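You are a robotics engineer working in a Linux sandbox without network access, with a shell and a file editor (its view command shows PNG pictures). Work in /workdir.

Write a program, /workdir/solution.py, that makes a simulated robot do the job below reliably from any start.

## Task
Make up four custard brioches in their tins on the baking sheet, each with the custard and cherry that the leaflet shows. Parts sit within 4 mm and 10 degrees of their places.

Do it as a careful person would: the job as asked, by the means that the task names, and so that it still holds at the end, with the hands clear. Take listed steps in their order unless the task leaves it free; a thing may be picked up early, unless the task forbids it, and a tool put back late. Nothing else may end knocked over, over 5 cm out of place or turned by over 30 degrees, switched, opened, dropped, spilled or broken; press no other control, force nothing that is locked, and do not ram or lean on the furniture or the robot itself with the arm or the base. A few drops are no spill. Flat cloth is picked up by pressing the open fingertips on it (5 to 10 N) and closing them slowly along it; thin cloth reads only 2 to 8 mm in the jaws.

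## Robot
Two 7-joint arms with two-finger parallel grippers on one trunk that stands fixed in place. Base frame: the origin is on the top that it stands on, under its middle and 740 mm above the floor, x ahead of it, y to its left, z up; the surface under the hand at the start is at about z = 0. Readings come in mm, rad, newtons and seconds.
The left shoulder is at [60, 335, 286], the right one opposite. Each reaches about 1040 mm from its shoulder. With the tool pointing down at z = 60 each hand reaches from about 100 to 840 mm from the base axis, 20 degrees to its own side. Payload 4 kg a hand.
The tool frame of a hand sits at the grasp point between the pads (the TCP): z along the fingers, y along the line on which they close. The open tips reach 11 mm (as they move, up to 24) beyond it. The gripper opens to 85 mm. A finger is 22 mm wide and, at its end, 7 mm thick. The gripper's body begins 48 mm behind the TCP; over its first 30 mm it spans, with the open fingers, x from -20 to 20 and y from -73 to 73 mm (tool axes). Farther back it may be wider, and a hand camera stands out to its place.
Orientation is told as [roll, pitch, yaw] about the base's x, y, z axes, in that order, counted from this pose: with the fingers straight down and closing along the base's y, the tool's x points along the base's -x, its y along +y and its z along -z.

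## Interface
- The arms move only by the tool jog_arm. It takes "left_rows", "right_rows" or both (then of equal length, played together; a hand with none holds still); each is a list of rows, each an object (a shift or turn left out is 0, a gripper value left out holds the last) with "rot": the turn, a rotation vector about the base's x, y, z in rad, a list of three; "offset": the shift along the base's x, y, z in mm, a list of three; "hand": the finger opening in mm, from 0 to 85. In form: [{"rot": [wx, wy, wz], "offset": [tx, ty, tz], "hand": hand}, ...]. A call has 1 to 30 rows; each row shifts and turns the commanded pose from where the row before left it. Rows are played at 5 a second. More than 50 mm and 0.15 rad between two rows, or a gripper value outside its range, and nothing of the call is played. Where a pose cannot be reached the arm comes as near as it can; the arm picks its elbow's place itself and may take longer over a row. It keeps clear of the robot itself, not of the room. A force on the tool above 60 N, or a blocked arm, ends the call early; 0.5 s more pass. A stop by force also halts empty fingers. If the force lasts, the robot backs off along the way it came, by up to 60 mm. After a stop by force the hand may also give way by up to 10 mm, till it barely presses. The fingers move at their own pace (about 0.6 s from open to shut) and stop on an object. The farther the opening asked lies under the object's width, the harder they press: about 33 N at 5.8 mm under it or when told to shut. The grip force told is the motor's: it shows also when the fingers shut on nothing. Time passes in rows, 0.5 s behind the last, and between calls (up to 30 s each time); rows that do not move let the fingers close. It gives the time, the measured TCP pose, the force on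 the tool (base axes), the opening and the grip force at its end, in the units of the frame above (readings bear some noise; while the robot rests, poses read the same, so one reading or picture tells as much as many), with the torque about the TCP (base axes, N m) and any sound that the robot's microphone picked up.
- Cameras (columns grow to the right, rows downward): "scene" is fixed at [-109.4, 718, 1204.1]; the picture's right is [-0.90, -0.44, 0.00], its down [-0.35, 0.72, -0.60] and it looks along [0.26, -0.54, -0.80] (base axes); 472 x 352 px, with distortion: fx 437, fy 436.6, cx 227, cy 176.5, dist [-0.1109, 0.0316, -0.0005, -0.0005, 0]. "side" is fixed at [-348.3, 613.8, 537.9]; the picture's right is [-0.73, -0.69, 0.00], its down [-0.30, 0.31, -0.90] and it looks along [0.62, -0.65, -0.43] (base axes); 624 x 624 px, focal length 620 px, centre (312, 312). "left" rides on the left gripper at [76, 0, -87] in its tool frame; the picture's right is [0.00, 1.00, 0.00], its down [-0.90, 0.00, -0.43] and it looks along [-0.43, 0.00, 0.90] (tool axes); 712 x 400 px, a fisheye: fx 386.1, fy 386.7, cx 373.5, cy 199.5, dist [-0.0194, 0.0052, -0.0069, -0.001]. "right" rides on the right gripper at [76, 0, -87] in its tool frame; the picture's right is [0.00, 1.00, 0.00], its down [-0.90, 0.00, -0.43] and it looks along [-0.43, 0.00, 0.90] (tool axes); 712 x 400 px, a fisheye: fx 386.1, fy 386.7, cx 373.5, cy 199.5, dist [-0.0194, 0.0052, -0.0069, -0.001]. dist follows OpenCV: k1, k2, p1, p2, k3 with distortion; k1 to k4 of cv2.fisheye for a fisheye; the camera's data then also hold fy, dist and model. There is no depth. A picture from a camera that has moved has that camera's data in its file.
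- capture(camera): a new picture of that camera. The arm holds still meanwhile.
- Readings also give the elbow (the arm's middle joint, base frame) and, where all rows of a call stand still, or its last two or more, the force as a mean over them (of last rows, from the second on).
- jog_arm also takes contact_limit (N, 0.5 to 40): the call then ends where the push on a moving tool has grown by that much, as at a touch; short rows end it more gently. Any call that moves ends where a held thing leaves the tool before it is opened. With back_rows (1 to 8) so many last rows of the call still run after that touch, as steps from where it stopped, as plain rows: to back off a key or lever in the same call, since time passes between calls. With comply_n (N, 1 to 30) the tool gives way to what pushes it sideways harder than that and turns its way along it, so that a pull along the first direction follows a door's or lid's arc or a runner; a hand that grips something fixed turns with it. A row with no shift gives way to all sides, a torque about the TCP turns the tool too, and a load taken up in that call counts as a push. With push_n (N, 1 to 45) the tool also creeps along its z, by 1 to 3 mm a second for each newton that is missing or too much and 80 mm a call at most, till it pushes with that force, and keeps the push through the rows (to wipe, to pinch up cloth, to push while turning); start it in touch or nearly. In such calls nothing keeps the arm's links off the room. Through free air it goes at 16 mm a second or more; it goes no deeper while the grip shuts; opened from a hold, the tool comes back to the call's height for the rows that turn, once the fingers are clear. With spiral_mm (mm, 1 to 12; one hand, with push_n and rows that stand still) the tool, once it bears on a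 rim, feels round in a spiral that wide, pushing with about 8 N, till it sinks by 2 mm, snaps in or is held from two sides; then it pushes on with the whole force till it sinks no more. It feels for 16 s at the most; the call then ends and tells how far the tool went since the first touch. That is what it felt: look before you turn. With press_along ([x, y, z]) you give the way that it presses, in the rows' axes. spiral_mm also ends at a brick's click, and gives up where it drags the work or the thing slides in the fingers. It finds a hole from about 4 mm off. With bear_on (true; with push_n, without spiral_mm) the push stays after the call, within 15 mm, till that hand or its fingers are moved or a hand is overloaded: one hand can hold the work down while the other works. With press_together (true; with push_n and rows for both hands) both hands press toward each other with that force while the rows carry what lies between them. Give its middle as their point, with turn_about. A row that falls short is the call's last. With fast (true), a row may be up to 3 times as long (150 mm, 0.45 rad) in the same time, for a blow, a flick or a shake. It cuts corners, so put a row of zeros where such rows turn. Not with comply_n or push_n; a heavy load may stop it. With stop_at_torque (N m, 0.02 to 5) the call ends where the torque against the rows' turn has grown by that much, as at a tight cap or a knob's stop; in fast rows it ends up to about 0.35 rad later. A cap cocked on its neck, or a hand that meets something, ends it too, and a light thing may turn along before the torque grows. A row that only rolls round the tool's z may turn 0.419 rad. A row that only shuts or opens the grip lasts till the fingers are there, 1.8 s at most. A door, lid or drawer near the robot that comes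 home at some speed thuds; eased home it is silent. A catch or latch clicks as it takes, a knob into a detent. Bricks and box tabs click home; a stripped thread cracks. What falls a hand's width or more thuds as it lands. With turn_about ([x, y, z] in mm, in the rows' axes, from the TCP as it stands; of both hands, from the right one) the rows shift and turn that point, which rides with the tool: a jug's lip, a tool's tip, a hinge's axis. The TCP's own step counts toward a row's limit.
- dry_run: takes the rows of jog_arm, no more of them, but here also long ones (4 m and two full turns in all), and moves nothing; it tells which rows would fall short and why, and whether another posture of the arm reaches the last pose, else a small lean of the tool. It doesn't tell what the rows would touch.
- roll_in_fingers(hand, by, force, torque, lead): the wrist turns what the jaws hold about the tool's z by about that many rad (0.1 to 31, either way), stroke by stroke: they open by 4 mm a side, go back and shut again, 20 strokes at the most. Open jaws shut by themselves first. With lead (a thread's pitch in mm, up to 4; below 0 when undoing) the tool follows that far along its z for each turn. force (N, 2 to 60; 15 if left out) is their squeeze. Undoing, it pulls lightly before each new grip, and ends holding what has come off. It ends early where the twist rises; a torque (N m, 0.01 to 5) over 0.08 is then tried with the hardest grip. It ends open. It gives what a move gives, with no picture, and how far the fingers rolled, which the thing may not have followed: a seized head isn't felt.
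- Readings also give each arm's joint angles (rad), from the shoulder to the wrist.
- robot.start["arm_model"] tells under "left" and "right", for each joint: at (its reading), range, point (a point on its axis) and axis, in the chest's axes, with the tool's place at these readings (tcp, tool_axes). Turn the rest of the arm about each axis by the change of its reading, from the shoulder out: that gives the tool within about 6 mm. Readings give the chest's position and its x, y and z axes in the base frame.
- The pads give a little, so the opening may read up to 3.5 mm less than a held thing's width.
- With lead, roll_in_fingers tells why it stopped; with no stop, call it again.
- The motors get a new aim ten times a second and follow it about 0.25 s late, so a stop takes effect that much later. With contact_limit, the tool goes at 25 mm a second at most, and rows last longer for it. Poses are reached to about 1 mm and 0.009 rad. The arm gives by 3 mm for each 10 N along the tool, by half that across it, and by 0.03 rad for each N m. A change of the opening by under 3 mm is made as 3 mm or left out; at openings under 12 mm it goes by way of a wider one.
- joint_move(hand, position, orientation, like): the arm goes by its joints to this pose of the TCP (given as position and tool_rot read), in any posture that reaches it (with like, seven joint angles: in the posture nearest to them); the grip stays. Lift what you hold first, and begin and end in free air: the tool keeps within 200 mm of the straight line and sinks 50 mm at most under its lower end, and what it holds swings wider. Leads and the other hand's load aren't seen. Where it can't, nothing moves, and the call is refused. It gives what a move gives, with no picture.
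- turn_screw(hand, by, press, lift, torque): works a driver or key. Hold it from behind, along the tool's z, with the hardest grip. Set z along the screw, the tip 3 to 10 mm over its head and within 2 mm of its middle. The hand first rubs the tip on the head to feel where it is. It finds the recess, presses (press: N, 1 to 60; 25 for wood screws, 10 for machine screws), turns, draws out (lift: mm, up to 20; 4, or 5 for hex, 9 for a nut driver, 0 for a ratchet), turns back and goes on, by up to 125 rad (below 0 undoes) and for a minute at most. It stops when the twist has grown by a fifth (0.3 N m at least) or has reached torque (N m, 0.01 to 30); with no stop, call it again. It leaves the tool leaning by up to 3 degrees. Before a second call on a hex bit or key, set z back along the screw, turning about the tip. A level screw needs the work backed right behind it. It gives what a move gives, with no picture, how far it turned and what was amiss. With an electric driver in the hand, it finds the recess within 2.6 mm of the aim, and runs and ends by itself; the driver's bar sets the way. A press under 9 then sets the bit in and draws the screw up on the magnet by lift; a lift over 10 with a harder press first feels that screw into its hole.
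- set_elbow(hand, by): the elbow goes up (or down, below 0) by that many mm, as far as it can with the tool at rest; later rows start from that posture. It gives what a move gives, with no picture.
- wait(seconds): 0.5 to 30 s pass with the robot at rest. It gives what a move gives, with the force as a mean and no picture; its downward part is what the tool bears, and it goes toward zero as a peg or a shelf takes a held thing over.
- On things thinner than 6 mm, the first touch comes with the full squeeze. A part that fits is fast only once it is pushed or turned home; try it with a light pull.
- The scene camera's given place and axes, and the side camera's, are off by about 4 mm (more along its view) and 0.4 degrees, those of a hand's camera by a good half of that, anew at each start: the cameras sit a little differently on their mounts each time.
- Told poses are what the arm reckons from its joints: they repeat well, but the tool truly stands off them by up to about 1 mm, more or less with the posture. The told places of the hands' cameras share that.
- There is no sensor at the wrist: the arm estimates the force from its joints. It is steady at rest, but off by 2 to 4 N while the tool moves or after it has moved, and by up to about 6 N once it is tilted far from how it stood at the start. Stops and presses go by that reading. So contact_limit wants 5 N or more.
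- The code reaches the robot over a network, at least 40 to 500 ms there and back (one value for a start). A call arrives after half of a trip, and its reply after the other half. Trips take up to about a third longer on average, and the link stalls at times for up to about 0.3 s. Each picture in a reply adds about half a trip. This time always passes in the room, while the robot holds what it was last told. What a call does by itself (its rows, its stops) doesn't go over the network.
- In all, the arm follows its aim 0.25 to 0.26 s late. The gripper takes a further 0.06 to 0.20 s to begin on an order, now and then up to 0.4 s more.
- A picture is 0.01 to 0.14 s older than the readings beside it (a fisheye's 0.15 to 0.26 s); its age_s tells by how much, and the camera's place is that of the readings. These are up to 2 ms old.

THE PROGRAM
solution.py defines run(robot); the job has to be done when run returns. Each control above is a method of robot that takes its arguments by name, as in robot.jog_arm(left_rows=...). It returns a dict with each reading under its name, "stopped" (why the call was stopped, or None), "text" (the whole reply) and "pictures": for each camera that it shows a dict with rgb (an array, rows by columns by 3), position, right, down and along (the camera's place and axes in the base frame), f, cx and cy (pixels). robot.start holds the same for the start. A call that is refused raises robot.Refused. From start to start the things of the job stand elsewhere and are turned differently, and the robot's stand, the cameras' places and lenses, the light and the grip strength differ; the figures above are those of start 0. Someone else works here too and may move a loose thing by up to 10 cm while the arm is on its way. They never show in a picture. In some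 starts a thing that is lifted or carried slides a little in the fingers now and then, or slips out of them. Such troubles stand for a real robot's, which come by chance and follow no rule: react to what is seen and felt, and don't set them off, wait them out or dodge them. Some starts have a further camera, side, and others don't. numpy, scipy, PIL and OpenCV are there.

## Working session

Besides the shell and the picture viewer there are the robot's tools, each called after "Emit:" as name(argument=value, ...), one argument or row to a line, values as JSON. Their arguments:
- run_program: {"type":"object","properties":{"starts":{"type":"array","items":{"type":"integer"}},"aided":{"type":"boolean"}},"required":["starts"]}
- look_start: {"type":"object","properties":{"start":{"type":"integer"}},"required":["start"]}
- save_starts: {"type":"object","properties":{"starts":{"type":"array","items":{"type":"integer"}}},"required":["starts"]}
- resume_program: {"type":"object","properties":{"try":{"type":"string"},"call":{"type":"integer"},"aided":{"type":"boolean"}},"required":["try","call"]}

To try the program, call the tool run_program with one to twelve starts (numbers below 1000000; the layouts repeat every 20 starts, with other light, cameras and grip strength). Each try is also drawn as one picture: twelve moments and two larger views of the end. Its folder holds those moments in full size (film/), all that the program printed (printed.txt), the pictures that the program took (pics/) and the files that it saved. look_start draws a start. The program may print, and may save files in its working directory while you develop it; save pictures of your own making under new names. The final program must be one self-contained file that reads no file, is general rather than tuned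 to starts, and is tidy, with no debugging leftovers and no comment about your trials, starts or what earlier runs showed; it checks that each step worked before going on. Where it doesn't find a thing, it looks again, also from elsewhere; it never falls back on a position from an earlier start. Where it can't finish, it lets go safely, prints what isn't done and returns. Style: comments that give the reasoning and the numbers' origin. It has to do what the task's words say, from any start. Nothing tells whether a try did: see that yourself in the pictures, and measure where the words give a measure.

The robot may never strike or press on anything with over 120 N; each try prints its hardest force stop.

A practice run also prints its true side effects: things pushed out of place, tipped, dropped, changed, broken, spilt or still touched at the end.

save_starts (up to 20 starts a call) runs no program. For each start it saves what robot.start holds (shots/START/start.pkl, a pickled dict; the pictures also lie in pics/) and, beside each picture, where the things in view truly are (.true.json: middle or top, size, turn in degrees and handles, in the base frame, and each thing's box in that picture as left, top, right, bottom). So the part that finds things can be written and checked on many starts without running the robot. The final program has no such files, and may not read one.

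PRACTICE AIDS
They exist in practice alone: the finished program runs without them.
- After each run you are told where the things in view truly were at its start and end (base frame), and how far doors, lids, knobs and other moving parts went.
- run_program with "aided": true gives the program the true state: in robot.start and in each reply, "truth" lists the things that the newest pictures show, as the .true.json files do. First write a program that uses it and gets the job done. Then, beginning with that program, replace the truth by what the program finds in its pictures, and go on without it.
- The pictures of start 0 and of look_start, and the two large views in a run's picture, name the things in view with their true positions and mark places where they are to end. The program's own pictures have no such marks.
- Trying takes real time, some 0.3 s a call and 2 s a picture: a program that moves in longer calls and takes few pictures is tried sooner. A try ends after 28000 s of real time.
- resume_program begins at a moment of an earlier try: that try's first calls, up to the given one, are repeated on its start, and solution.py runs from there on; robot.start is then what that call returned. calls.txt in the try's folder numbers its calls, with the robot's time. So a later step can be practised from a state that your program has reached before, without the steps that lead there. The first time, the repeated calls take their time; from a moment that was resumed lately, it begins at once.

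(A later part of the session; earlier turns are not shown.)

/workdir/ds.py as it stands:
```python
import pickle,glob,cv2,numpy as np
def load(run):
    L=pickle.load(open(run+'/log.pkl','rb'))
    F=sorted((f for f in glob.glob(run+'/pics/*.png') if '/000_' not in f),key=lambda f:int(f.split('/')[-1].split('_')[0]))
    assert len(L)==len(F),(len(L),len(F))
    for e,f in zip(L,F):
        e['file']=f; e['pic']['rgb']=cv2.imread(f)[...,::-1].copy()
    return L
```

View /workdir/m0.png

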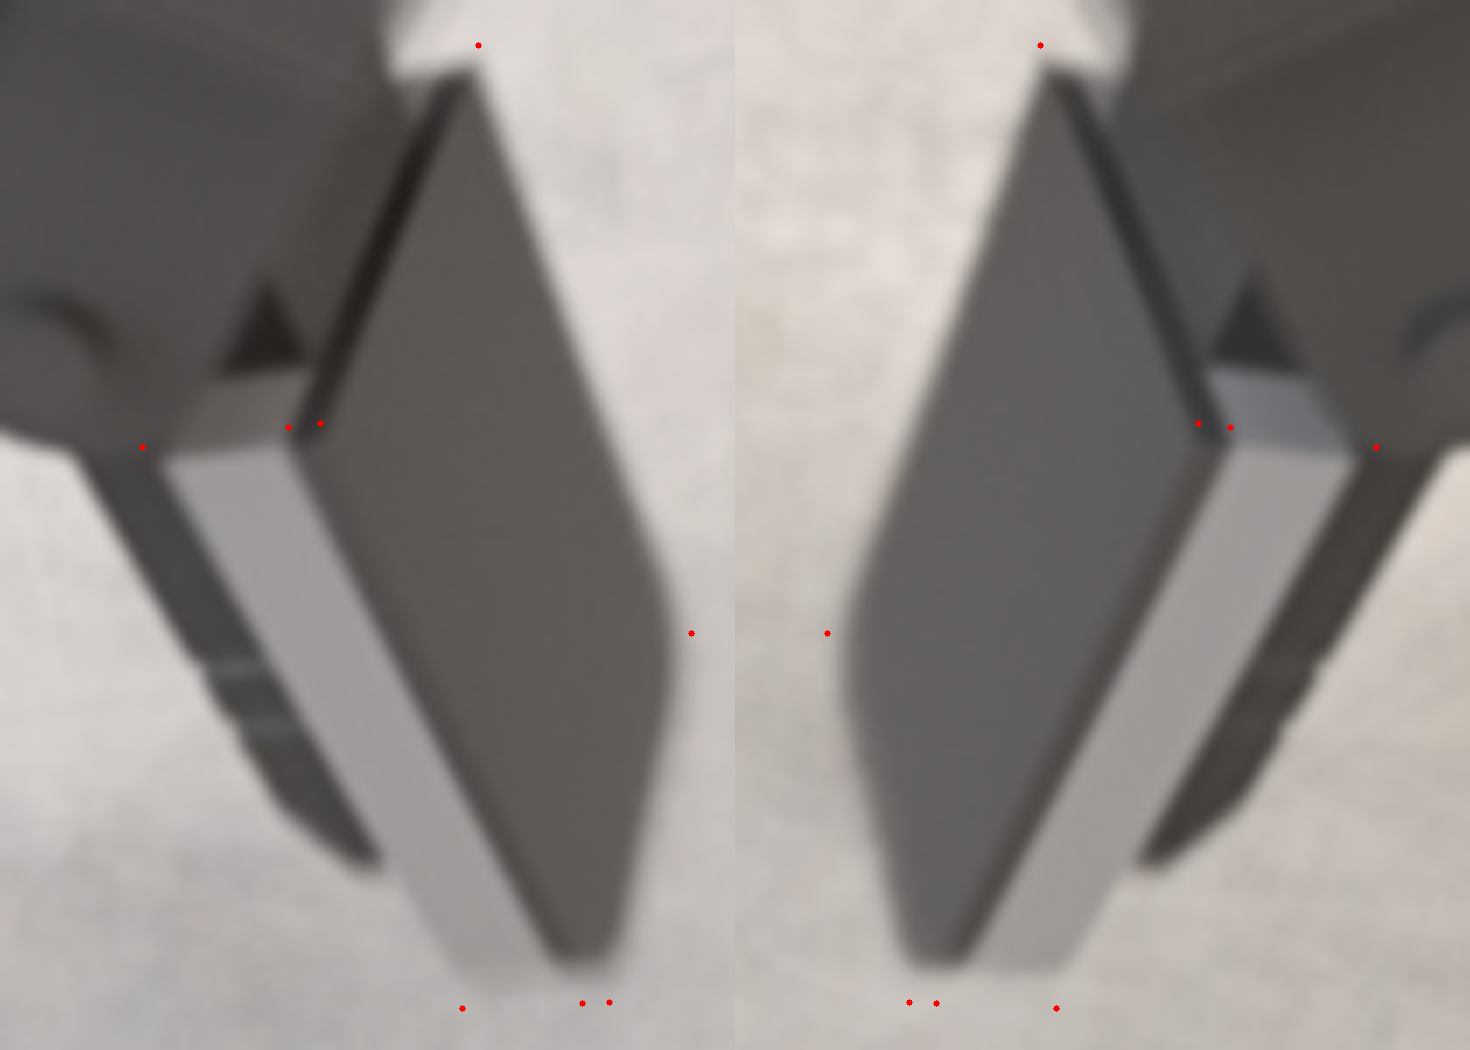

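```bash
cd /workdir; cat > t_col.py <<'E'
import ds,glob,cv2,numpy as np
def proj(p,P):
    q=(np.array(P)-p['position'])@np.array([p['right'],p['down'],p['along']]).T; r=np.hypot(q[...,0],q[...,1]); t=np.arctan2(r,q[...,2]); k=p['dist']
    d=t*(1+k[0]*t**2+k[1]*t**4+k[2]*t**6+k[3]*t**8)/r
    return np.stack([p['f']*d*q[...,0]+p['cx'],p['fy']*d*q[...,1]+p['cy']],-1)
col={'silver':(200,200,0),'black':(0,0,0),'dough':(255,0,255),'vanilla':(0,200,255),'chocolate':(20,70,140),'red':(0,0,255),'green':(0,160,0),'wood':(100,160,220),'table':(255,80,0)}
D={k:[] for k in col}; crops=[]
for run in sorted(glob.glob('runs/006*')):
    L=ds.load(run); W={'left':[],'right':[]}
    for e in L:
        p=e['pic']; im=cv2.GaussianBlur(p['rgb'].astype('f4'),(0,0),1); lg=np.log(im+6)
        a=lg[...,0]-lg[...,1]; b=lg[...,1]-lg[...,2]; l=lg.mean(2)
        m=(a>0.2)&(a<0.5)&(b>0.1)&(b<0.5)
        w=np.median(lg[m],0); W[e['cam']].append(np.r_[w[0]-w[1],w[1]-w[2],w.mean()])
        F=np.stack([a,b,l],-1)-W[e['cam']][-1]
        def take(k,P,rad):
            u=proj(p,P); r=rad*386/np.linalg.norm(P-p['position'])
            if not(20<u[0]<690 and 20<u[1]<225): return
            v=(u+np.random.uniform(-r,r,(30,2))*0.7).round().astype(int).clip(0,[711,399]); D[k].append(F[v[:,1],v[:,0]])
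        for t in e['truth'][1:]:
            k=[k for k in col if k in t['name'].split()][0]; take(k,np.array(t['centre']),t['size'][0]*0.33)
        sy=e['truth'][0]['centre'][1]
        for y in (-300,-200,200,300): take('wood',np.array([340,sy+y,12]),40)
        for P in ([130,sy-200,0],[130,sy+200,0],[340,sy+510,0],[340,sy-530,0],[550,sy-300,0],[550,sy+300,0]): take('table',np.array(P),15)
        if e['tag'].startswith('look'):
            c=eval(e['tag'][e['tag'].index('['):]); t=min(e['truth'],key=lambda t:np.linalg.norm(np.subtract(t['centre'],c)))
            if t['tilt']>5 or t['foot_top_z'][0]<5 or 'silver' in t['name'] or ('choc' in t['name']):
                cr=p['rgb'][110:290,283:463][::-1,::-1,::-1].copy(); cv2.putText(cr,f"{run[-2:]} {t['tilt']}",(2,12),0,0.45,(0,255,255),1); crops.append(cr)
    for h in W: print(run[-2:],h,np.mean(W[h],0).round(2),np.std(W[h],0).round(2))
pl=np.full((600,1800,3),255,'u1')
for k in col:
    A=np.vstack(D[k]); A=A[np.random.permutation(len(A))[:900]]
    print(k,*(np.percentile(A[:,i],[5,50,95]).round(2) for i in range(3)))
    for j,(u,v) in enumerate(((0,1),(0,2),(1,2))):
        for x,y in zip(A[:,u],A[:,v]): cv2.circle(pl,(int(j*600+300+x*250),int(300-y*(250 if j==0 else 170))),1,col[k],-1)
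for j in range(3):
    for g in np.arange(-1,1.01,0.5):
        cv2.line(pl,(int(j*600+300+g*250),0),(int(j*600+300+g*250),600),(200,200,200)); y=int(300-g*(250 if j==0 else 170)); cv2.line(pl,(j*600,y),(j*600+600,y),(200,200,200))
cv2.imwrite('m0.png',pl)
while len(crops)%11: crops.append(crops[0]*0)
cv2.imwrite('m1.png',np.vstack([np.hstack(crops[i:i+11]) for i in range(0,len(crops),11)]))
E
python3 t_col.py
```

```text
21 left [0.26 0.23 4.45] [0.01 0.03 0.07]
21 right [0.29 0.26 4.52] [0.01 0.02 0.05]
26 left [0.25 0.28 4.33] [0.   0.01 0.08]
26 right [0.24 0.27 4.36] [0.01 0.01 0.04]
28 left [0.27 0.24 4.42] [0.   0.01 0.05]
28 right [0.29 0.26 4.48] [0.01 0.01 0.04]
31 left [0.27 0.27 4.39] [0.01 0.01 0.08]
31 right [0.28 0.27 4.51] [0.01 0.01 0.06]
33 left [0.25 0.25 4.46] [0.   0.01 0.05]
33 right [0.32 0.32 4.47] [0.01 0.02 0.06]
36 left [0.26 0.22 4.49] [0.01 0.02 0.08]
36 right [0.25 0.26 4.44] [0.01 0.02 0.06]
silver [-0.29 -0.25 -0.13] [-0.34 -0.26 -0.15] [-0.03  0.38  0.96]
black [-0.3  -0.26 -0.18] [-0.36 -0.3  -0.2 ] [-1.35 -0.76 -0.04]
dough [-0.18 -0.15 -0.1 ] [-0.09 -0.02  0.06] [0.02 0.45 0.72]
vanilla [-0.11 -0.08 -0.05] [0.33 0.44 0.54] [0.13 0.33 0.5 ]
chocolate [-0.09  0.02  0.14] [-0.25 -0.12 -0.03] [-0.85 -0.4  -0.08]
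red [0.47 0.84 1.1 ] [-0.35 -0.27 -0.14] [-0.54 -0.24  0.12]
green [-1.03 -0.83 -0.56] [0.2  0.39 0.55] [-0.41 -0.19  0.12]
wood [-0.16  0.    0.03] [-0.18 -0.    0.06] [-0.2   0.03  0.27]
table [-0.3  -0.27 -0.16] [-0.34 -0.29 -0.03] [-0.02  0.21  0.45]
```

View /workdir/m0.png

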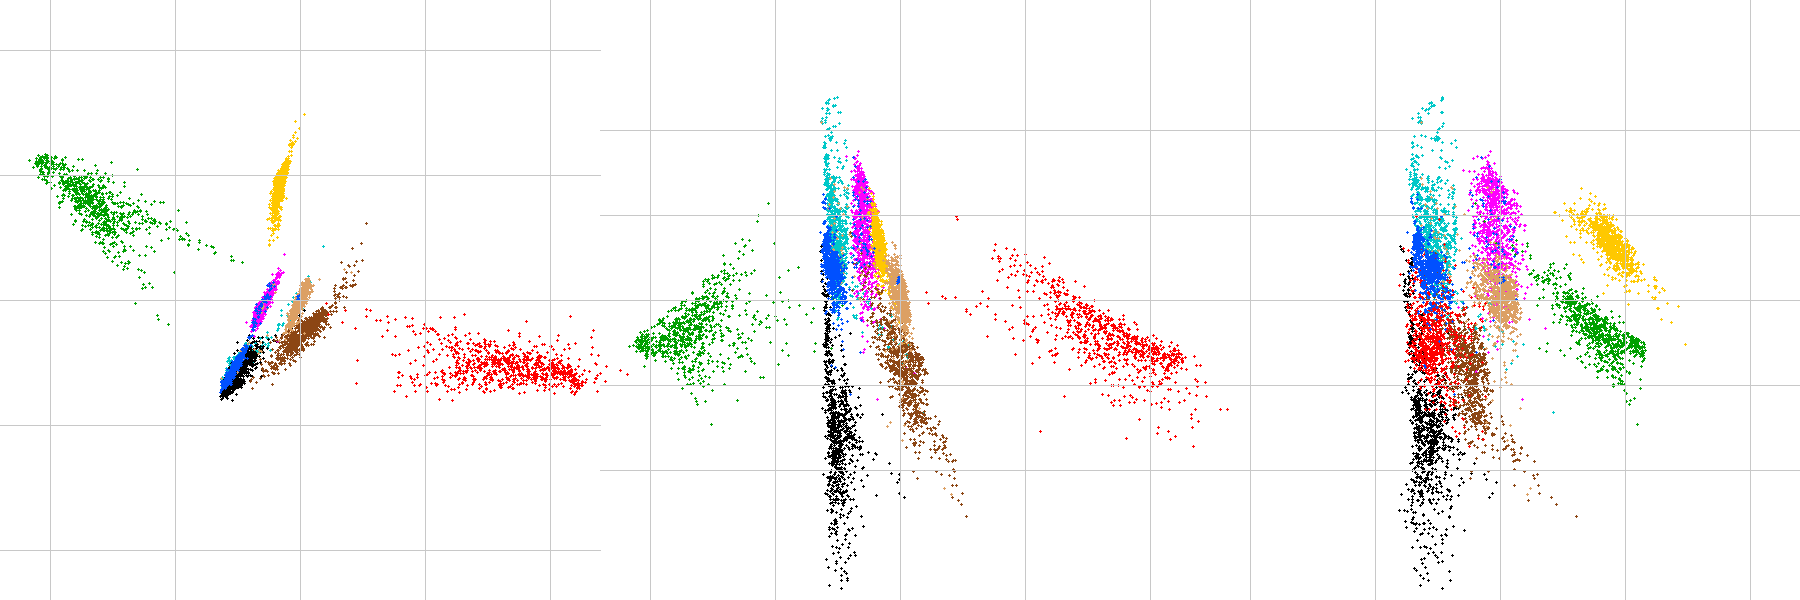

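View /workdir/m1.png

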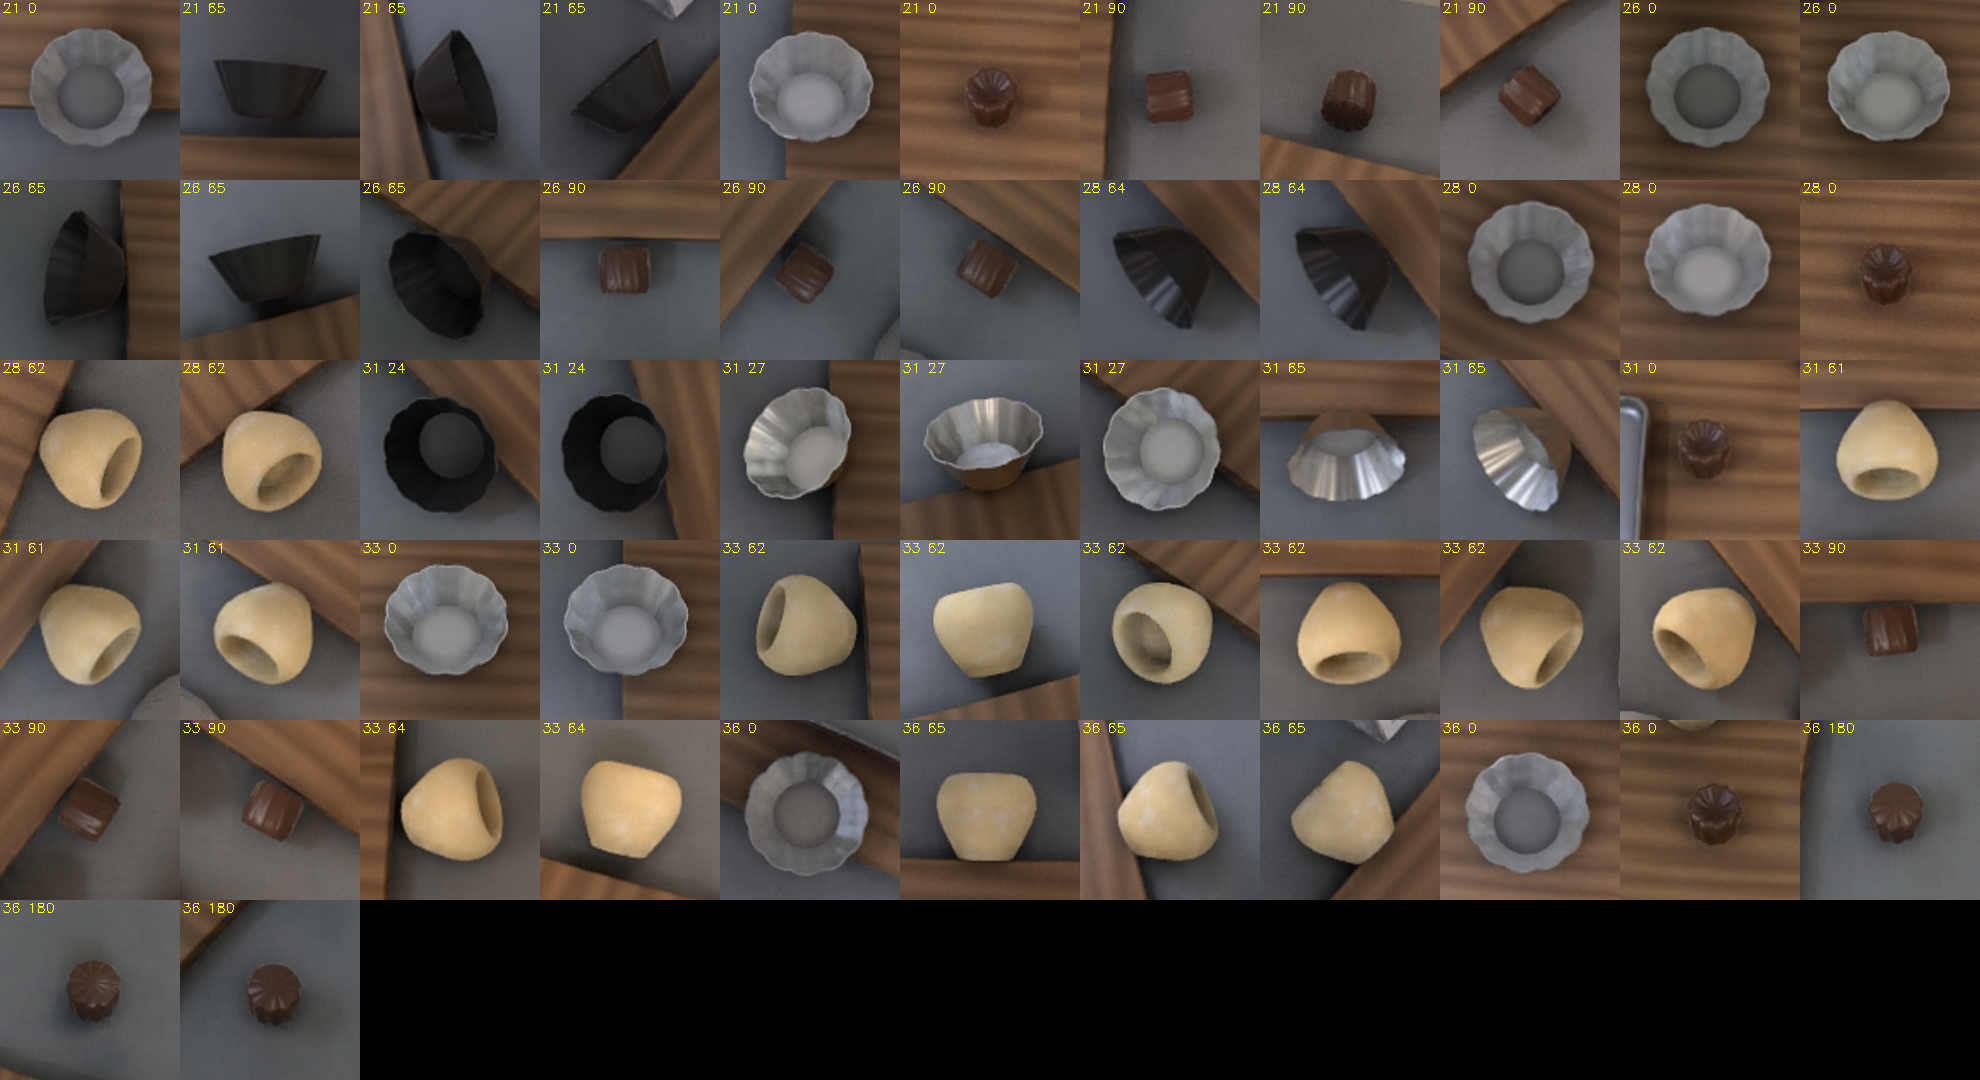

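```bash
cd /workdir
cat > t_cus.py <<'E'
import ds,glob,cv2,numpy as np
crops=[]
for run in sorted(glob.glob('runs/006*')):
    L=ds.load(run)
    for e in L:
        if e['tag'].startswith('look') and ('choc' in e['tag'] or ('vanil' in e['tag'] and run[-1]=='6')):
            im=e['pic']['rgb'][160:240,333:413][::-1,::-1,::-1].astype('f4'); im=im/np.percentile(im[20:60,20:60],98)*230
            crops.append(cv2.resize(im.clip(0,255).astype('u1'),None,fx=3.2,fy=3.2,interpolation=cv2.INTER_CUBIC))
while len(crops)%7: crops.append(crops[0]*0)
cv2.imwrite('m1.png',np.vstack([np.hstack(crops[i:i+7]) for i in range(0,len(crops),7)]))
E
python3 t_cus.py
```

```text
(no output)
```

View /workdir/m1.png

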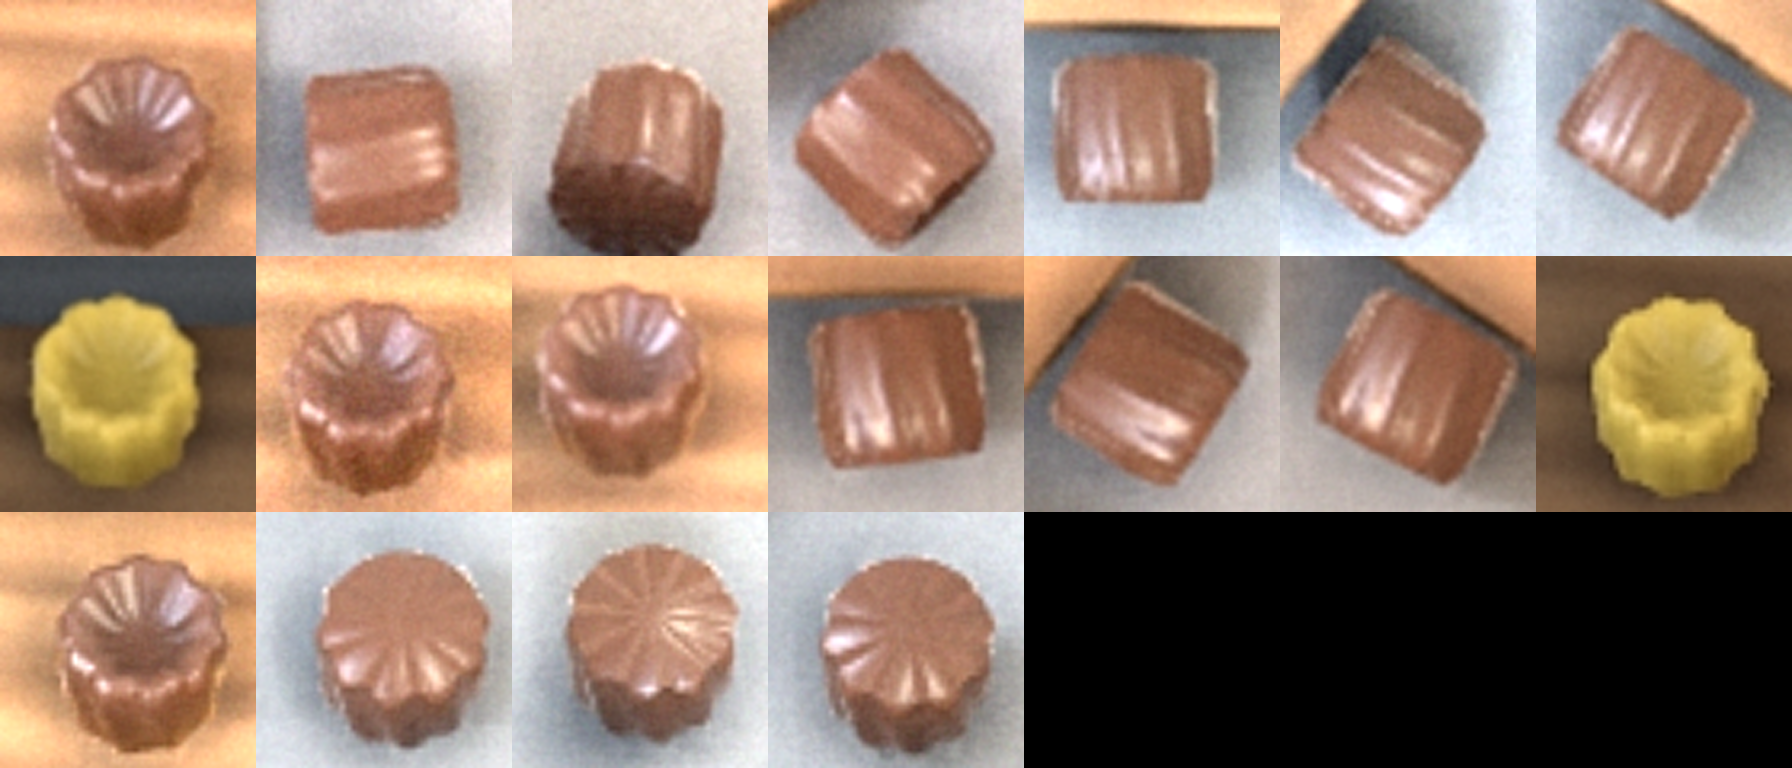

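```bash
cd /workdir; cat > src/a_head.py <<'E'
"""Make up four custard brioches on the ringed baking sheet, in the leaflet's order.

The hand cameras survey the board and fit a solid of revolution to every part. Each part is looked
at again from close by, stood up first if it has tipped over, gripped just under its width, measured
in the fingers, set into its seat and checked there. Units are mm, rad and N, in the base frame.
"""
from dataclasses import dataclass, field

import cv2
import numpy as np
from scipy.spatial.transform import Rotation

UP = np.array([0.0, 0.0, 1.0])
DOWN_AXES = np.diag([-1.0, 1.0, -1.0])  # the tool's axes at roll = pitch = yaw = 0


def unit(v):
    return v / (np.linalg.norm(v, axis=-1, keepdims=True) + 1e-12)


def turn(rotvec):
    return Rotation.from_rotvec(rotvec).as_matrix()


def level(angle):
    """The level unit vector with this heading."""
    return np.array([np.cos(angle), np.sin(angle), 0.0])


def wrap(angle):
    return (angle + np.pi) % (2 * np.pi) - np.pi


def frame_about(axis):
    """Some right-handed frame (as columns) whose z is this axis."""
    x = unit(np.cross([0.0, 1.0, 0.0] if abs(axis[1]) < 0.9 else [1.0, 0.0, 0.0], axis))
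    return np.column_stack([x, np.cross(axis, x), axis])


def circle(radius, z, count):
    a = np.arange(count) * 2 * np.pi / count
    return np.column_stack([radius * np.cos(a), radius * np.sin(a), np.full(count, float(z))])


def ramp(x, zero, one):
    """0 at `zero`, 1 at `one`, straight between: a soft threshold in either direction."""
    return np.clip((x - zero) / (one - zero), 0.0, 1.0)


E
cat > src/b_view.py <<'E'
# ---------------------------------------------------------------------------------------- the hand

CAMERA_AT = np.array([76.0, 0.0, -87.0])  # the hand camera in the tool frame, as specified
CAMERA_ALONG = unit(np.array([-0.43, 0.0, 0.90]))


def tip_reach(opening):
    """How far the tips stand beyond the TCP. They swing on 57 mm links: 24 shut, 11 wide open."""
    return 24.2 - 57.15 + np.sqrt(57.15 ** 2 - (opening / 2 - 5.3) ** 2)


def finger_blocks(opening):
    """Pad, finger back, knuckle and links of both fingers, each as the corners of a convex block.

    The pad is the specified 22 x 7 mm; the rest is traced from the hand camera's view of it.
    """
    y, z = opening / 2, tip_reach(opening)
    sections = [
        (11.0, [(y, z), (y + 7, z), (y + 7, z - 38), (y, z - 38)]),
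        (7.0, [(y + 7, z - 4), (y + 12, z - 12), (y + 14, z - 38), (y + 7, z - 38)]),
        (19.5, [(y + 2, z - 43), (y + 7, z - 38), (y + 13, z - 42), (19, -66), (7, -66)]),
        (14.0, [(y + 7, z - 38), (y + 27, z - 32), (y + 33, z - 39), (58, -66), (40, -66)]),
    ]
    return [np.array([(sx * half, sy * a, b) for a, b in outline for sx in (-1, 1)])
            for half, outline in sections for sy in (-1, 1)]


# ---------------------------------------------------------------------------------------- pictures

class View:
    """A hand camera's picture: its geometry, its colours and the edges in it."""

    def __init__(self, picture, tool_at, tool_axes, opening, mount):
        self.picture, self.opening = picture, opening
        self.tool_at, self.tool_axes = tool_at, tool_axes
        self.set_mount(mount)
        rgb = picture["rgb"].astype(np.float32)
        self.rgb = cv2.GaussianBlur(rgb, (0, 0), 0.8)
        self._balance(np.log(cv2.GaussianBlur(rgb, (0, 0), 1.1) + 6))
        self._likeness = {}

    def set_mount(self, mount):
        """Place the camera: as told, plus the correction `mount` (a shift and a turn, tool axes)."""
        p = self.picture
        self.eye = p["position"] + self.tool_axes @ mount[:3]
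        self.axes = np.array([p["right"], p["down"], p["along"]]) @ turn(self.tool_axes @ mount[3:]).T
        hidden = np.zeros(p["rgb"].shape[:2], np.uint8)
        for block in finger_blocks(self.opening):
            hull = cv2.convexHull(self.project(self.tool_at + block @ self.tool_axes.T).round().astype(np.int32))
            cv2.fillConvexPoly(hidden, hull, 1)
        self.clear = cv2.dilate(hidden, np.ones((7, 7), np.uint8)) == 0

    def _balance(self, log):
        """Brightness, hue and saturation from log colour ratios, with the board as the reference.

        The board is the commonest warm colour in every view. Against neutral grey its ratios are
        R/G = e^0.27 and G/B = e^0.28, which takes out each camera's cast and exposure.
        """
        red, yellow, light = log[..., 0] - log[..., 1], log[..., 1] - log[..., 2], log.mean(axis=2)
        wood = (red > 0.17) & (red < 0.5) & (yellow > 0.1) & (yellow < 0.5)
        if wood.sum() > 4000:
            red, yellow = red - np.median(red[wood]) + 0.27, yellow - np.median(yellow[wood]) + 0.28
            self.light = light - np.median(light[wood])
        else:
            self.light = light - np.median(light) + 0.2  # the grey top is that much lighter
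        self.hue = np.degrees(np.arctan2(yellow, red))
        self.tint = np.hypot(red, yellow)

    def likeness(self, colour):
        """How much each pixel looks like this colour, from 0 to 1.

        Measured hue and tint: red 1 deg, 1.1; chocolate 30, 0.33; wood 47, 0.39; dough 66, 0.3;
        vanilla 75, 0.75; green 130, 0.9; metal and table top under 0.1. The limits lie midway.
        """
        if colour not in self._likeness:
            h, t, light = self.hue, self.tint, self.light
            rules = {
                "red": lambda: ramp(abs(h), 24, 14) * ramp(t, 0.35, 0.6),
                "green": lambda: ramp(h, 92, 108) * ramp(t, 0.2, 0.4),
                "vanilla": lambda: ramp(abs(h - 78), 19, 12) * ramp(t, 0.45, 0.6),
                "dough": lambda: ramp(abs(h - 70), 17, 11) * ramp(t, 0.11, 0.19) * ramp(t, 0.62, 0.5),
                "chocolate": lambda: (ramp(abs(h - 20), 23, 16) * ramp(t, 0.09, 0.17) * ramp(t, 0.7, 0.55)
                                      * ramp(light, 0.25, 0.0)),
                "wood": lambda: ramp(abs(h - 46), 13, 8) * ramp(t, 0.15, 0.25) * ramp(t, 0.65, 0.55),
                "black": lambda: ramp(t, 0.27, 0.17) * ramp(light, -0.2, -0.5),
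                "silver": lambda: ramp(t, 0.24, 0.12) * ramp(light, -0.6, -0.3),
                "grey": lambda: ramp(t, 0.24, 0.12),
            }
            self._likeness[colour] = rules[colour]().astype(np.float32)
        return self._likeness[colour]

    def project(self, points):
        """Pixels of these points (OpenCV's fisheye model)."""
        p = self.picture
        q = (points - self.eye) @ self.axes.T
        off = np.hypot(q[..., 0], q[..., 1]) + 1e-9
        angle = np.minimum(np.arctan2(off, q[..., 2]), 1.35)  # the lens model folds back past this
        k, a2 = p["dist"], angle * angle
        scale = angle * (1 + a2 * (k[0] + a2 * (k[1] + a2 * (k[2] + a2 * k[3])))) / off
        return np.stack([p["f"] * scale * q[..., 0] + p["cx"], p["fy"] * scale * q[..., 1] + p["cy"]], axis=-1)

    def ray(self, pixel):
        p = self.picture
        lens = np.array([[p["f"], 0, p["cx"]], [0, p["fy"], p["cy"]], [0, 0, 1.0]])
        flat = cv2.fisheye.undistortPoints(np.array([[pixel]], float), lens, np.array(p["dist"], float))
        return unit(np.append(flat[0, 0], 1.0) @ self.axes)

    def sees(self, pixels, past_fingers=True):
        """Which pixels lie well inside the picture and, if asked, clear of the fingers."""
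        rows, cols = self.clear.shape
        u, v = pixels[..., 0], pixels[..., 1]
        inside = (u > 10) & (u < cols - 11) & (v > 4) & (v < rows - 5)
        if not past_fingers:
            return inside
        return inside & self.clear[np.clip(v, 0, rows - 1).astype(int), np.clip(u, 0, cols - 1).astype(int)]

    @staticmethod
    def sample(image, pixels):
        pixels = np.atleast_3d(pixels).astype(np.float32) if pixels.ndim == 3 else pixels[None].astype(np.float32)
        return cv2.remap(image, pixels, None, cv2.INTER_LINEAR, borderMode=cv2.BORDER_REPLICATE)

    def find_edges(self, edges, reach):
        """Search across each model edge for the picture's edge.

        Returns the offsets along the normals (mm), each find's strength (0 to 1) and mm per pixel.
        """
        start = self.project(edges.points)
        across = self.project(edges.points + edges.normals) - start
        grain = 1 / np.linalg.norm(across, axis=1)
        half = int(np.clip(np.ceil(reach / np.median(grain)), 3, 30))
        steps = np.arange(-half - 3, half + 4, dtype=float)
        pixels = start[:, None] + steps[:, None] * unit(across)[:, None]
        rgb = self.sample(self.rgb, pixels)
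        step = (rgb[:, 4:-2] - rgb[:, 2:-4]) / (rgb.mean(axis=(1, 2))[:, None, None] + 12)
        lighter = step.mean(axis=2)
        # Colour steps count double: shadows and wood grain change little but the brightness.
        contrast = np.sqrt(lighter ** 2 + 4 * (step[..., 0] - step[..., 1]) ** 2
                           + 4 * (step[..., 1] - step[..., 2]) ** 2)
        peak = np.zeros_like(contrast, bool)
        peak[:, 1:-1] = (contrast[:, 1:-1] >= contrast[:, :-2]) & (contrast[:, 1:-1] > contrast[:, 2:])
        strength = peak * contrast ** 2 / (contrast ** 2 + edges.faint ** 2)
        strength *= np.where(edges.lighter[:, None] * lighter < 0, 0.1, 1.0)
        if edges.colour:
            like = self.sample(self.likeness(edges.colour), pixels)
            fits = like[:, :-6] * (1 - edges.stands_out * like[:, 6:])
            strength *= np.where(edges.outer[:, None], 0.2 + 0.8 * fits, 1.0)
        offsets = steps[3:-3] * grain[:, None]
        best = np.argmax(strength * np.exp(-0.5 * (offsets / np.maximum(reach, 2 * grain[:, None])) ** 2), axis=1)
        line, best = np.arange(len(best)), np.clip(best, 1, 2 * half - 1)
        a, b, c = (contrast[line, best + k] for k in (-1, 0, 1))
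        between = np.clip(0.5 * (a - c) / np.minimum(a - 2 * b + c, -1e-6), -0.5, 0.5)
        return offsets[line, best] + between * grain, strength[line, best], grain


@dataclass
class Edges:
    """Points on a model's visible edges, with normals square to the line of sight."""
    points: np.ndarray
    normals: np.ndarray
    outer: np.ndarray  # on the silhouette, so that the thing's colour ends there
    lighter: np.ndarray  # +1 or -1 where the picture has to get lighter or darker along the normal
    colour: str = ""
    stands_out: float = 1.0  # 0 for a colour that the background may have as well
    faint: float = 0.1  # the contrast that counts half; about three times the cameras' grain

    def only(self, keep):
        return Edges(self.points[keep], self.normals[keep], self.outer[keep], self.lighter[keep],
                     self.colour, self.stands_out, self.faint)


def silhouette(cloud, eye, count):
    """Evenly spread points and outward normals on the outline of a convex cloud, seen from `eye`."""
    sight = cloud - eye
    flat = sight @ frame_about(unit(sight.mean(axis=0)))
    flat = flat[:, :2] / np.maximum(flat[:, 2:], 1.0)
    ring = cv2.convexHull(flat.astype(np.float32), returnPoints=False)[:, 0]
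    ring = np.append(ring, ring[0])
    run = np.append(0, np.cumsum(np.linalg.norm(np.diff(flat[ring], axis=0), axis=1)))
    at = (np.arange(count) + 0.5) * run[-1] / count
    side = np.searchsorted(run, at) - 1
    a, b = cloud[ring[side]], cloud[ring[side + 1]]
    points = a + (b - a) * ((at - run[side]) / (run[side + 1] - run[side]))[:, None]
    normals = unit(np.cross(b - a, points - eye))
    return points, normals * np.sign(np.sum(normals * (points - cloud.mean(axis=0)), axis=1))[:, None]


def across_sight(points, tangents, outward, eye):
    """Normals of a drawn edge: square to it and to the line of sight, on the `outward` side."""
    normals = unit(np.cross(tangents, points - eye))
    return normals * np.where(np.sum(normals * outward, axis=1) < 0, -1, 1)[:, None]


def fit_edges(edges_of, centre, axes, views, priors, reaches):
    """Shift and turn a rigid model until its edges lie on those in the views.

    `edges_of(centre, axes, view)` gives the visible edges; `priors(centre, axes)` gives what else is
    known, as rows (six slopes, wanted change, tolerance). `reaches` are the shrinking search widths.
    Returns the centre, the axes and, for each view, the edge length seen and the share of it found.
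    """
    for reach in reaches:
        slopes, offsets, weights, grains, owner = [], [], [], [], []
        for k, view in enumerate(views):
            edges = edges_of(centre, axes, view)
            if len(edges.points) >= 8:
                offset, strength, grain = view.find_edges(edges, reach)
                slopes.append(np.hstack([edges.normals, np.cross(edges.points - centre, edges.normals)]))
                offsets.append(offset), weights.append(strength), grains.append(grain)
                owner.append(np.full(len(offset), k))
        if not slopes:
            return centre, axes, np.zeros(len(views)), np.zeros(len(views))
        slope, offset, strength, grain, owner = map(np.concatenate, (slopes, offsets, weights, grains, owner))
        known = np.array([[*row, want] / np.float64(tolerance) for row, want, tolerance in priors(centre, axes)])
        noise = 0.35 + 0.8 * grain  # flutes and lumps, plus most of a pixel
        move = np.zeros(6)
        for _ in range(4):
            miss = (offset - slope @ move) / np.maximum(noise, reach / 3)
            weight = strength / (1 + miss ** 2) ** 2 / noise ** 2 / 3  # neighbours err alike in threes
            normal = slope.T @ (slope * weight[:, None]) + known[:, :6].T @ known[:, :6]
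            move = np.linalg.solve(normal + np.diag([1e-3] * 3 + [2.0] * 3),
                                   slope.T @ (weight * offset) + known[:, :6].T @ known[:, 6])
        centre, axes = centre + move[:3], turn(move[3:]) @ axes
    found = strength * np.exp(-0.5 * ((offset - slope @ move) / noise) ** 2)
    seen = np.bincount(owner, minlength=len(views)).astype(float)
    return centre, axes, seen, np.bincount(owner, found, len(views)) / np.maximum(seen, 1)


def keep_shift(direction, change, tolerance):
    return [*direction, 0, 0, 0], change, tolerance


def keep_turn(direction, change, tolerance):
    return [0, 0, 0, *direction], change, tolerance


def pad_edges(centre, axes, view):
    """The edges of both pads: the light strip on their near side and their dark far outline."""
    y, z = view.opening / 2, tip_reach(view.opening)
    lines = [  # from, to, outward, and whether the picture gets lighter that way
        ((11, y + 1.3, z - 34), (11, y + 1.3, z - 6), (0, 1, 0), 1),
        ((11, y + 6.5, z - 34), (11, y + 6.5, z - 14), (0, 1, 0), -1),
        ((11, y + 2.3, z - 36.7), (11, y + 5.5, z - 36.7), (0, 0, 1), 1),
        ((-11, y, z - 33), (-11, y, z - 7), (-1, 0, 0), 1),
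        ((-6, y, z), (6, y, z), (0, 0, 1), 1),
    ]
    rows = []
    for a, b, outward, lighter in lines:
        for mirror in (np.array([1, 1, 1]), np.array([1, -1, 1])):
            rows += [[*p * mirror, *np.subtract(b, a) * mirror, *outward * mirror, lighter]
                     for p in np.linspace(a, b, 8)]
    rows = np.array(rows, float)
    points = centre + rows[:, :3] @ axes.T
    normals = across_sight(points, rows[:, 3:6] @ axes.T, rows[:, 6:9] @ axes.T, view.eye)
    edges = Edges(points, normals, np.zeros(len(rows), bool), rows[:, 9], faint=0.15)
    return edges.only(view.sees(view.project(points), past_fingers=False))


def find_mount(view):
    """The correction to a hand camera's told place, from where it sees its own open fingers.

    The told place is off by about 2.5 mm and 0.25 degrees. Tying the camera to the pads removes
    that error just where it matters, at the grasp point. Returns the correction and its score.
    """
    at, axes = view.tool_at, view.tool_axes

    def priors(centre, turned):
        twist = Rotation.from_matrix(turned @ axes.T).as_rotvec()
        return [keep_turn(e, -twist @ e, 0.004) for e in np.eye(3)]

    guesses = [at + a * view.axes[0] + b * view.axes[1] for a in (-5, 0, 5) for b in (-5, 0, 5)]
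    fits = [fit_edges(pad_edges, g, axes, [view], priors, (4, 3, 2, 1, 1)) for g in guesses]
    centre, turned, _, found = max(fits, key=lambda f: f[3][0])
    # The pads seem moved by this much; in truth the camera has moved the opposite way.
    back = axes @ turned.T
    eye = at + back @ (view.eye - centre)
    return np.append(axes.T @ (eye - view.eye), axes.T @ Rotation.from_matrix(back).as_rotvec()), found[0]


E
cat > dev.py <<'E'
import ds,glob,cv2,numpy as np,pickle,time
src=''.join(open(f).read() for f in sorted(glob.glob('/workdir/src/[a-w]_*.py')))
open('/workdir/lib.py','w').write(src)
from lib import *
def tool(e):
    h=e['cam'];r=e['r'];return np.array(r[h+'_position']),Rotation.from_euler('xyz',r[h+'_tool_rot']).as_matrix()@DOWN_AXES,r[h+'_grip_width']
def views(run,verbose=False):
    L=[e for e in ds.load(run) if e['cam'] in('left','right')];M={}
    for h in ('left','right'):
        ms=[find_mount(View(e['pic'],*tool(e),np.zeros(6))) for e in [e for e in L if e['cam']==h and tool(e)[2]>60][:6]]
        A=np.array([m[0] for m in ms]);M[h]=np.median(A,0)
        if verbose: print(run[-7:],h,(M[h]*[1,1,1,1e3,1e3,1e3]).round(1),(A.std(0)*[1,1,1,1e3,1e3,1e3]).round(2),np.round([m[1] for m in ms],2))
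    for e in L: e['v']=View(e['pic'],*tool(e),M[e['cam']])
    return L
def draw(v,edges,im=None,S=1,col=(0,255,0)):
    if im is None: im=cv2.resize(v.picture['rgb'][...,::-1],None,fx=S,fy=S,interpolation=cv2.INTER_CUBIC)
    for u in v.project(edges): cv2.circle(im,tuple(((u+0.5)*S).astype(int)),1,col,-1)
    return im
def sheetpic(ims,cols,out):
    ims=list(ims)
    while len(ims)%cols: ims.append(ims[0]*0)
    cv2.imwrite(out,np.vstack([np.hstack(ims[i:i+cols]) for i in range(0,len(ims),cols)]))
E
cat > t1.py <<'E'
from dev import *
for run in sorted(glob.glob('runs/006*')): L=views(run,True)
L2=views('runs/005_start10',True)
ims=[]
for e in (L[20],L2[7],L2[51],L2[83]):
    v=e['v'];im=v.picture['rgb'][...,::-1].copy(); im=(255*(im/255)**0.6).astype('u1')
    cs,_=cv2.findContours((~v.clear).astype('u1'),cv2.RETR_LIST,cv2.CHAIN_APPROX_NONE); cv2.drawContours(im,cs,-1,(0,0,255))
    draw(v,pad_edges(v.tool_at,v.tool_axes,v).points,im); ims.append(im[::-1,::-1][:230])
sheetpic(ims,2,'m0.png')
e=[e for e in L if e['tag']=='sheet'][1]
cv2.imwrite('m1.png',cv2.resize(e['pic']['rgb'][::-1,::-1,::-1][70:390,130:550],None,fx=3,fy=3,interpolation=cv2.INTER_CUBIC))
E
python3 t1.py
```

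```text
start21 left [-0.9  0.5 -0.4  1.2 -0.3 -1. ] [0.1  0.15 0.13 0.19 0.07 0.13] [0.85 0.86 0.85 0.83 0.87 0.8 ]
start21 right [-2.  -0.2 -3.   0.4 -0.5 -0.5] [0.32 0.21 0.12 0.27 0.02 0.24] [0.87 0.86 0.86 0.84 0.83 0.86]
start26 left [-0.7  0.  -0.6  0.5 -0.4 -0.5] [0.25 0.22 0.15 0.28 0.06 0.22] [0.82 0.84 0.87 0.88 0.85 0.86]
start26 right [ 0.6 -1.3 -3.8  0.9 -0.4 -0.8] [0.25 0.31 0.06 0.14 0.04 0.1 ] [0.84 0.83 0.86 0.86 0.84 0.84]
start28 left [-0.1  0.3  3.1 -0.1 -0.4  0.1] [0.05 0.25 0.12 0.37 0.01 0.31] [0.86 0.85 0.85 0.85 0.84 0.83]
start28 right [-1.7 -0.6 -1.2  0.1 -0.4 -0.2] [0.19 0.38 0.17 0.21 0.04 0.19] [0.87 0.86 0.86 0.87 0.84 0.84]
start31 left [ 1.  -1.7 -1.3  0.4 -0.3 -0.4] [0.25 0.26 0.16 0.23 0.03 0.2 ] [0.88 0.87 0.89 0.88 0.87 0.88]
start31 right [ 0.2  0.2 -1.9  0.5 -0.4 -0.5] [0.17 0.34 0.24 0.18 0.04 0.14] [0.86 0.84 0.85 0.84 0.83 0.84]
start33 left [ 0.6 -1.6  1.7 -1.  -0.3  0.7] [0.22 0.15 0.16 0.49 0.03 0.38] [0.87 0.87 0.87 0.86 0.87 0.87]
start33 right [-1.9  1.1  1.8 -0.7 -0.4  0.5] [0.2  0.28 0.11 0.37 0.04 0.29] [0.87 0.86 0.86 0.86 0.85 0.84]
start36 left [-1.5 -0.6 -1.2 -0.1 -0.4 -0. ] [0.26 0.28 0.16 0.19 0.02 0.16] [0.86 0.84 0.85 0.87 0.86 0.87]
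start36 right [-1.   2.4  1.6  0.3 -0.4 -0.4] [0.26 0.14 0.2  0.26 0.01 0.2 ] [0.87 0.88 0.86 0.89 0.88 0.87]
start10 left [ 0.2 -2.2 -3.4  0.  -0.3 -0. ] [0.19 0.21 0.28 0.12 0.02 0.07] [0.87 0.83 0.83 0.78 0.79 0.83]
start10 right [ 3.7  1.9 -0.9  0.9 -0.2 -0.8] [0.13 0.04 0.08 0.07 0.03 0.03] [0.86 0.84 0.83 0.83]
```

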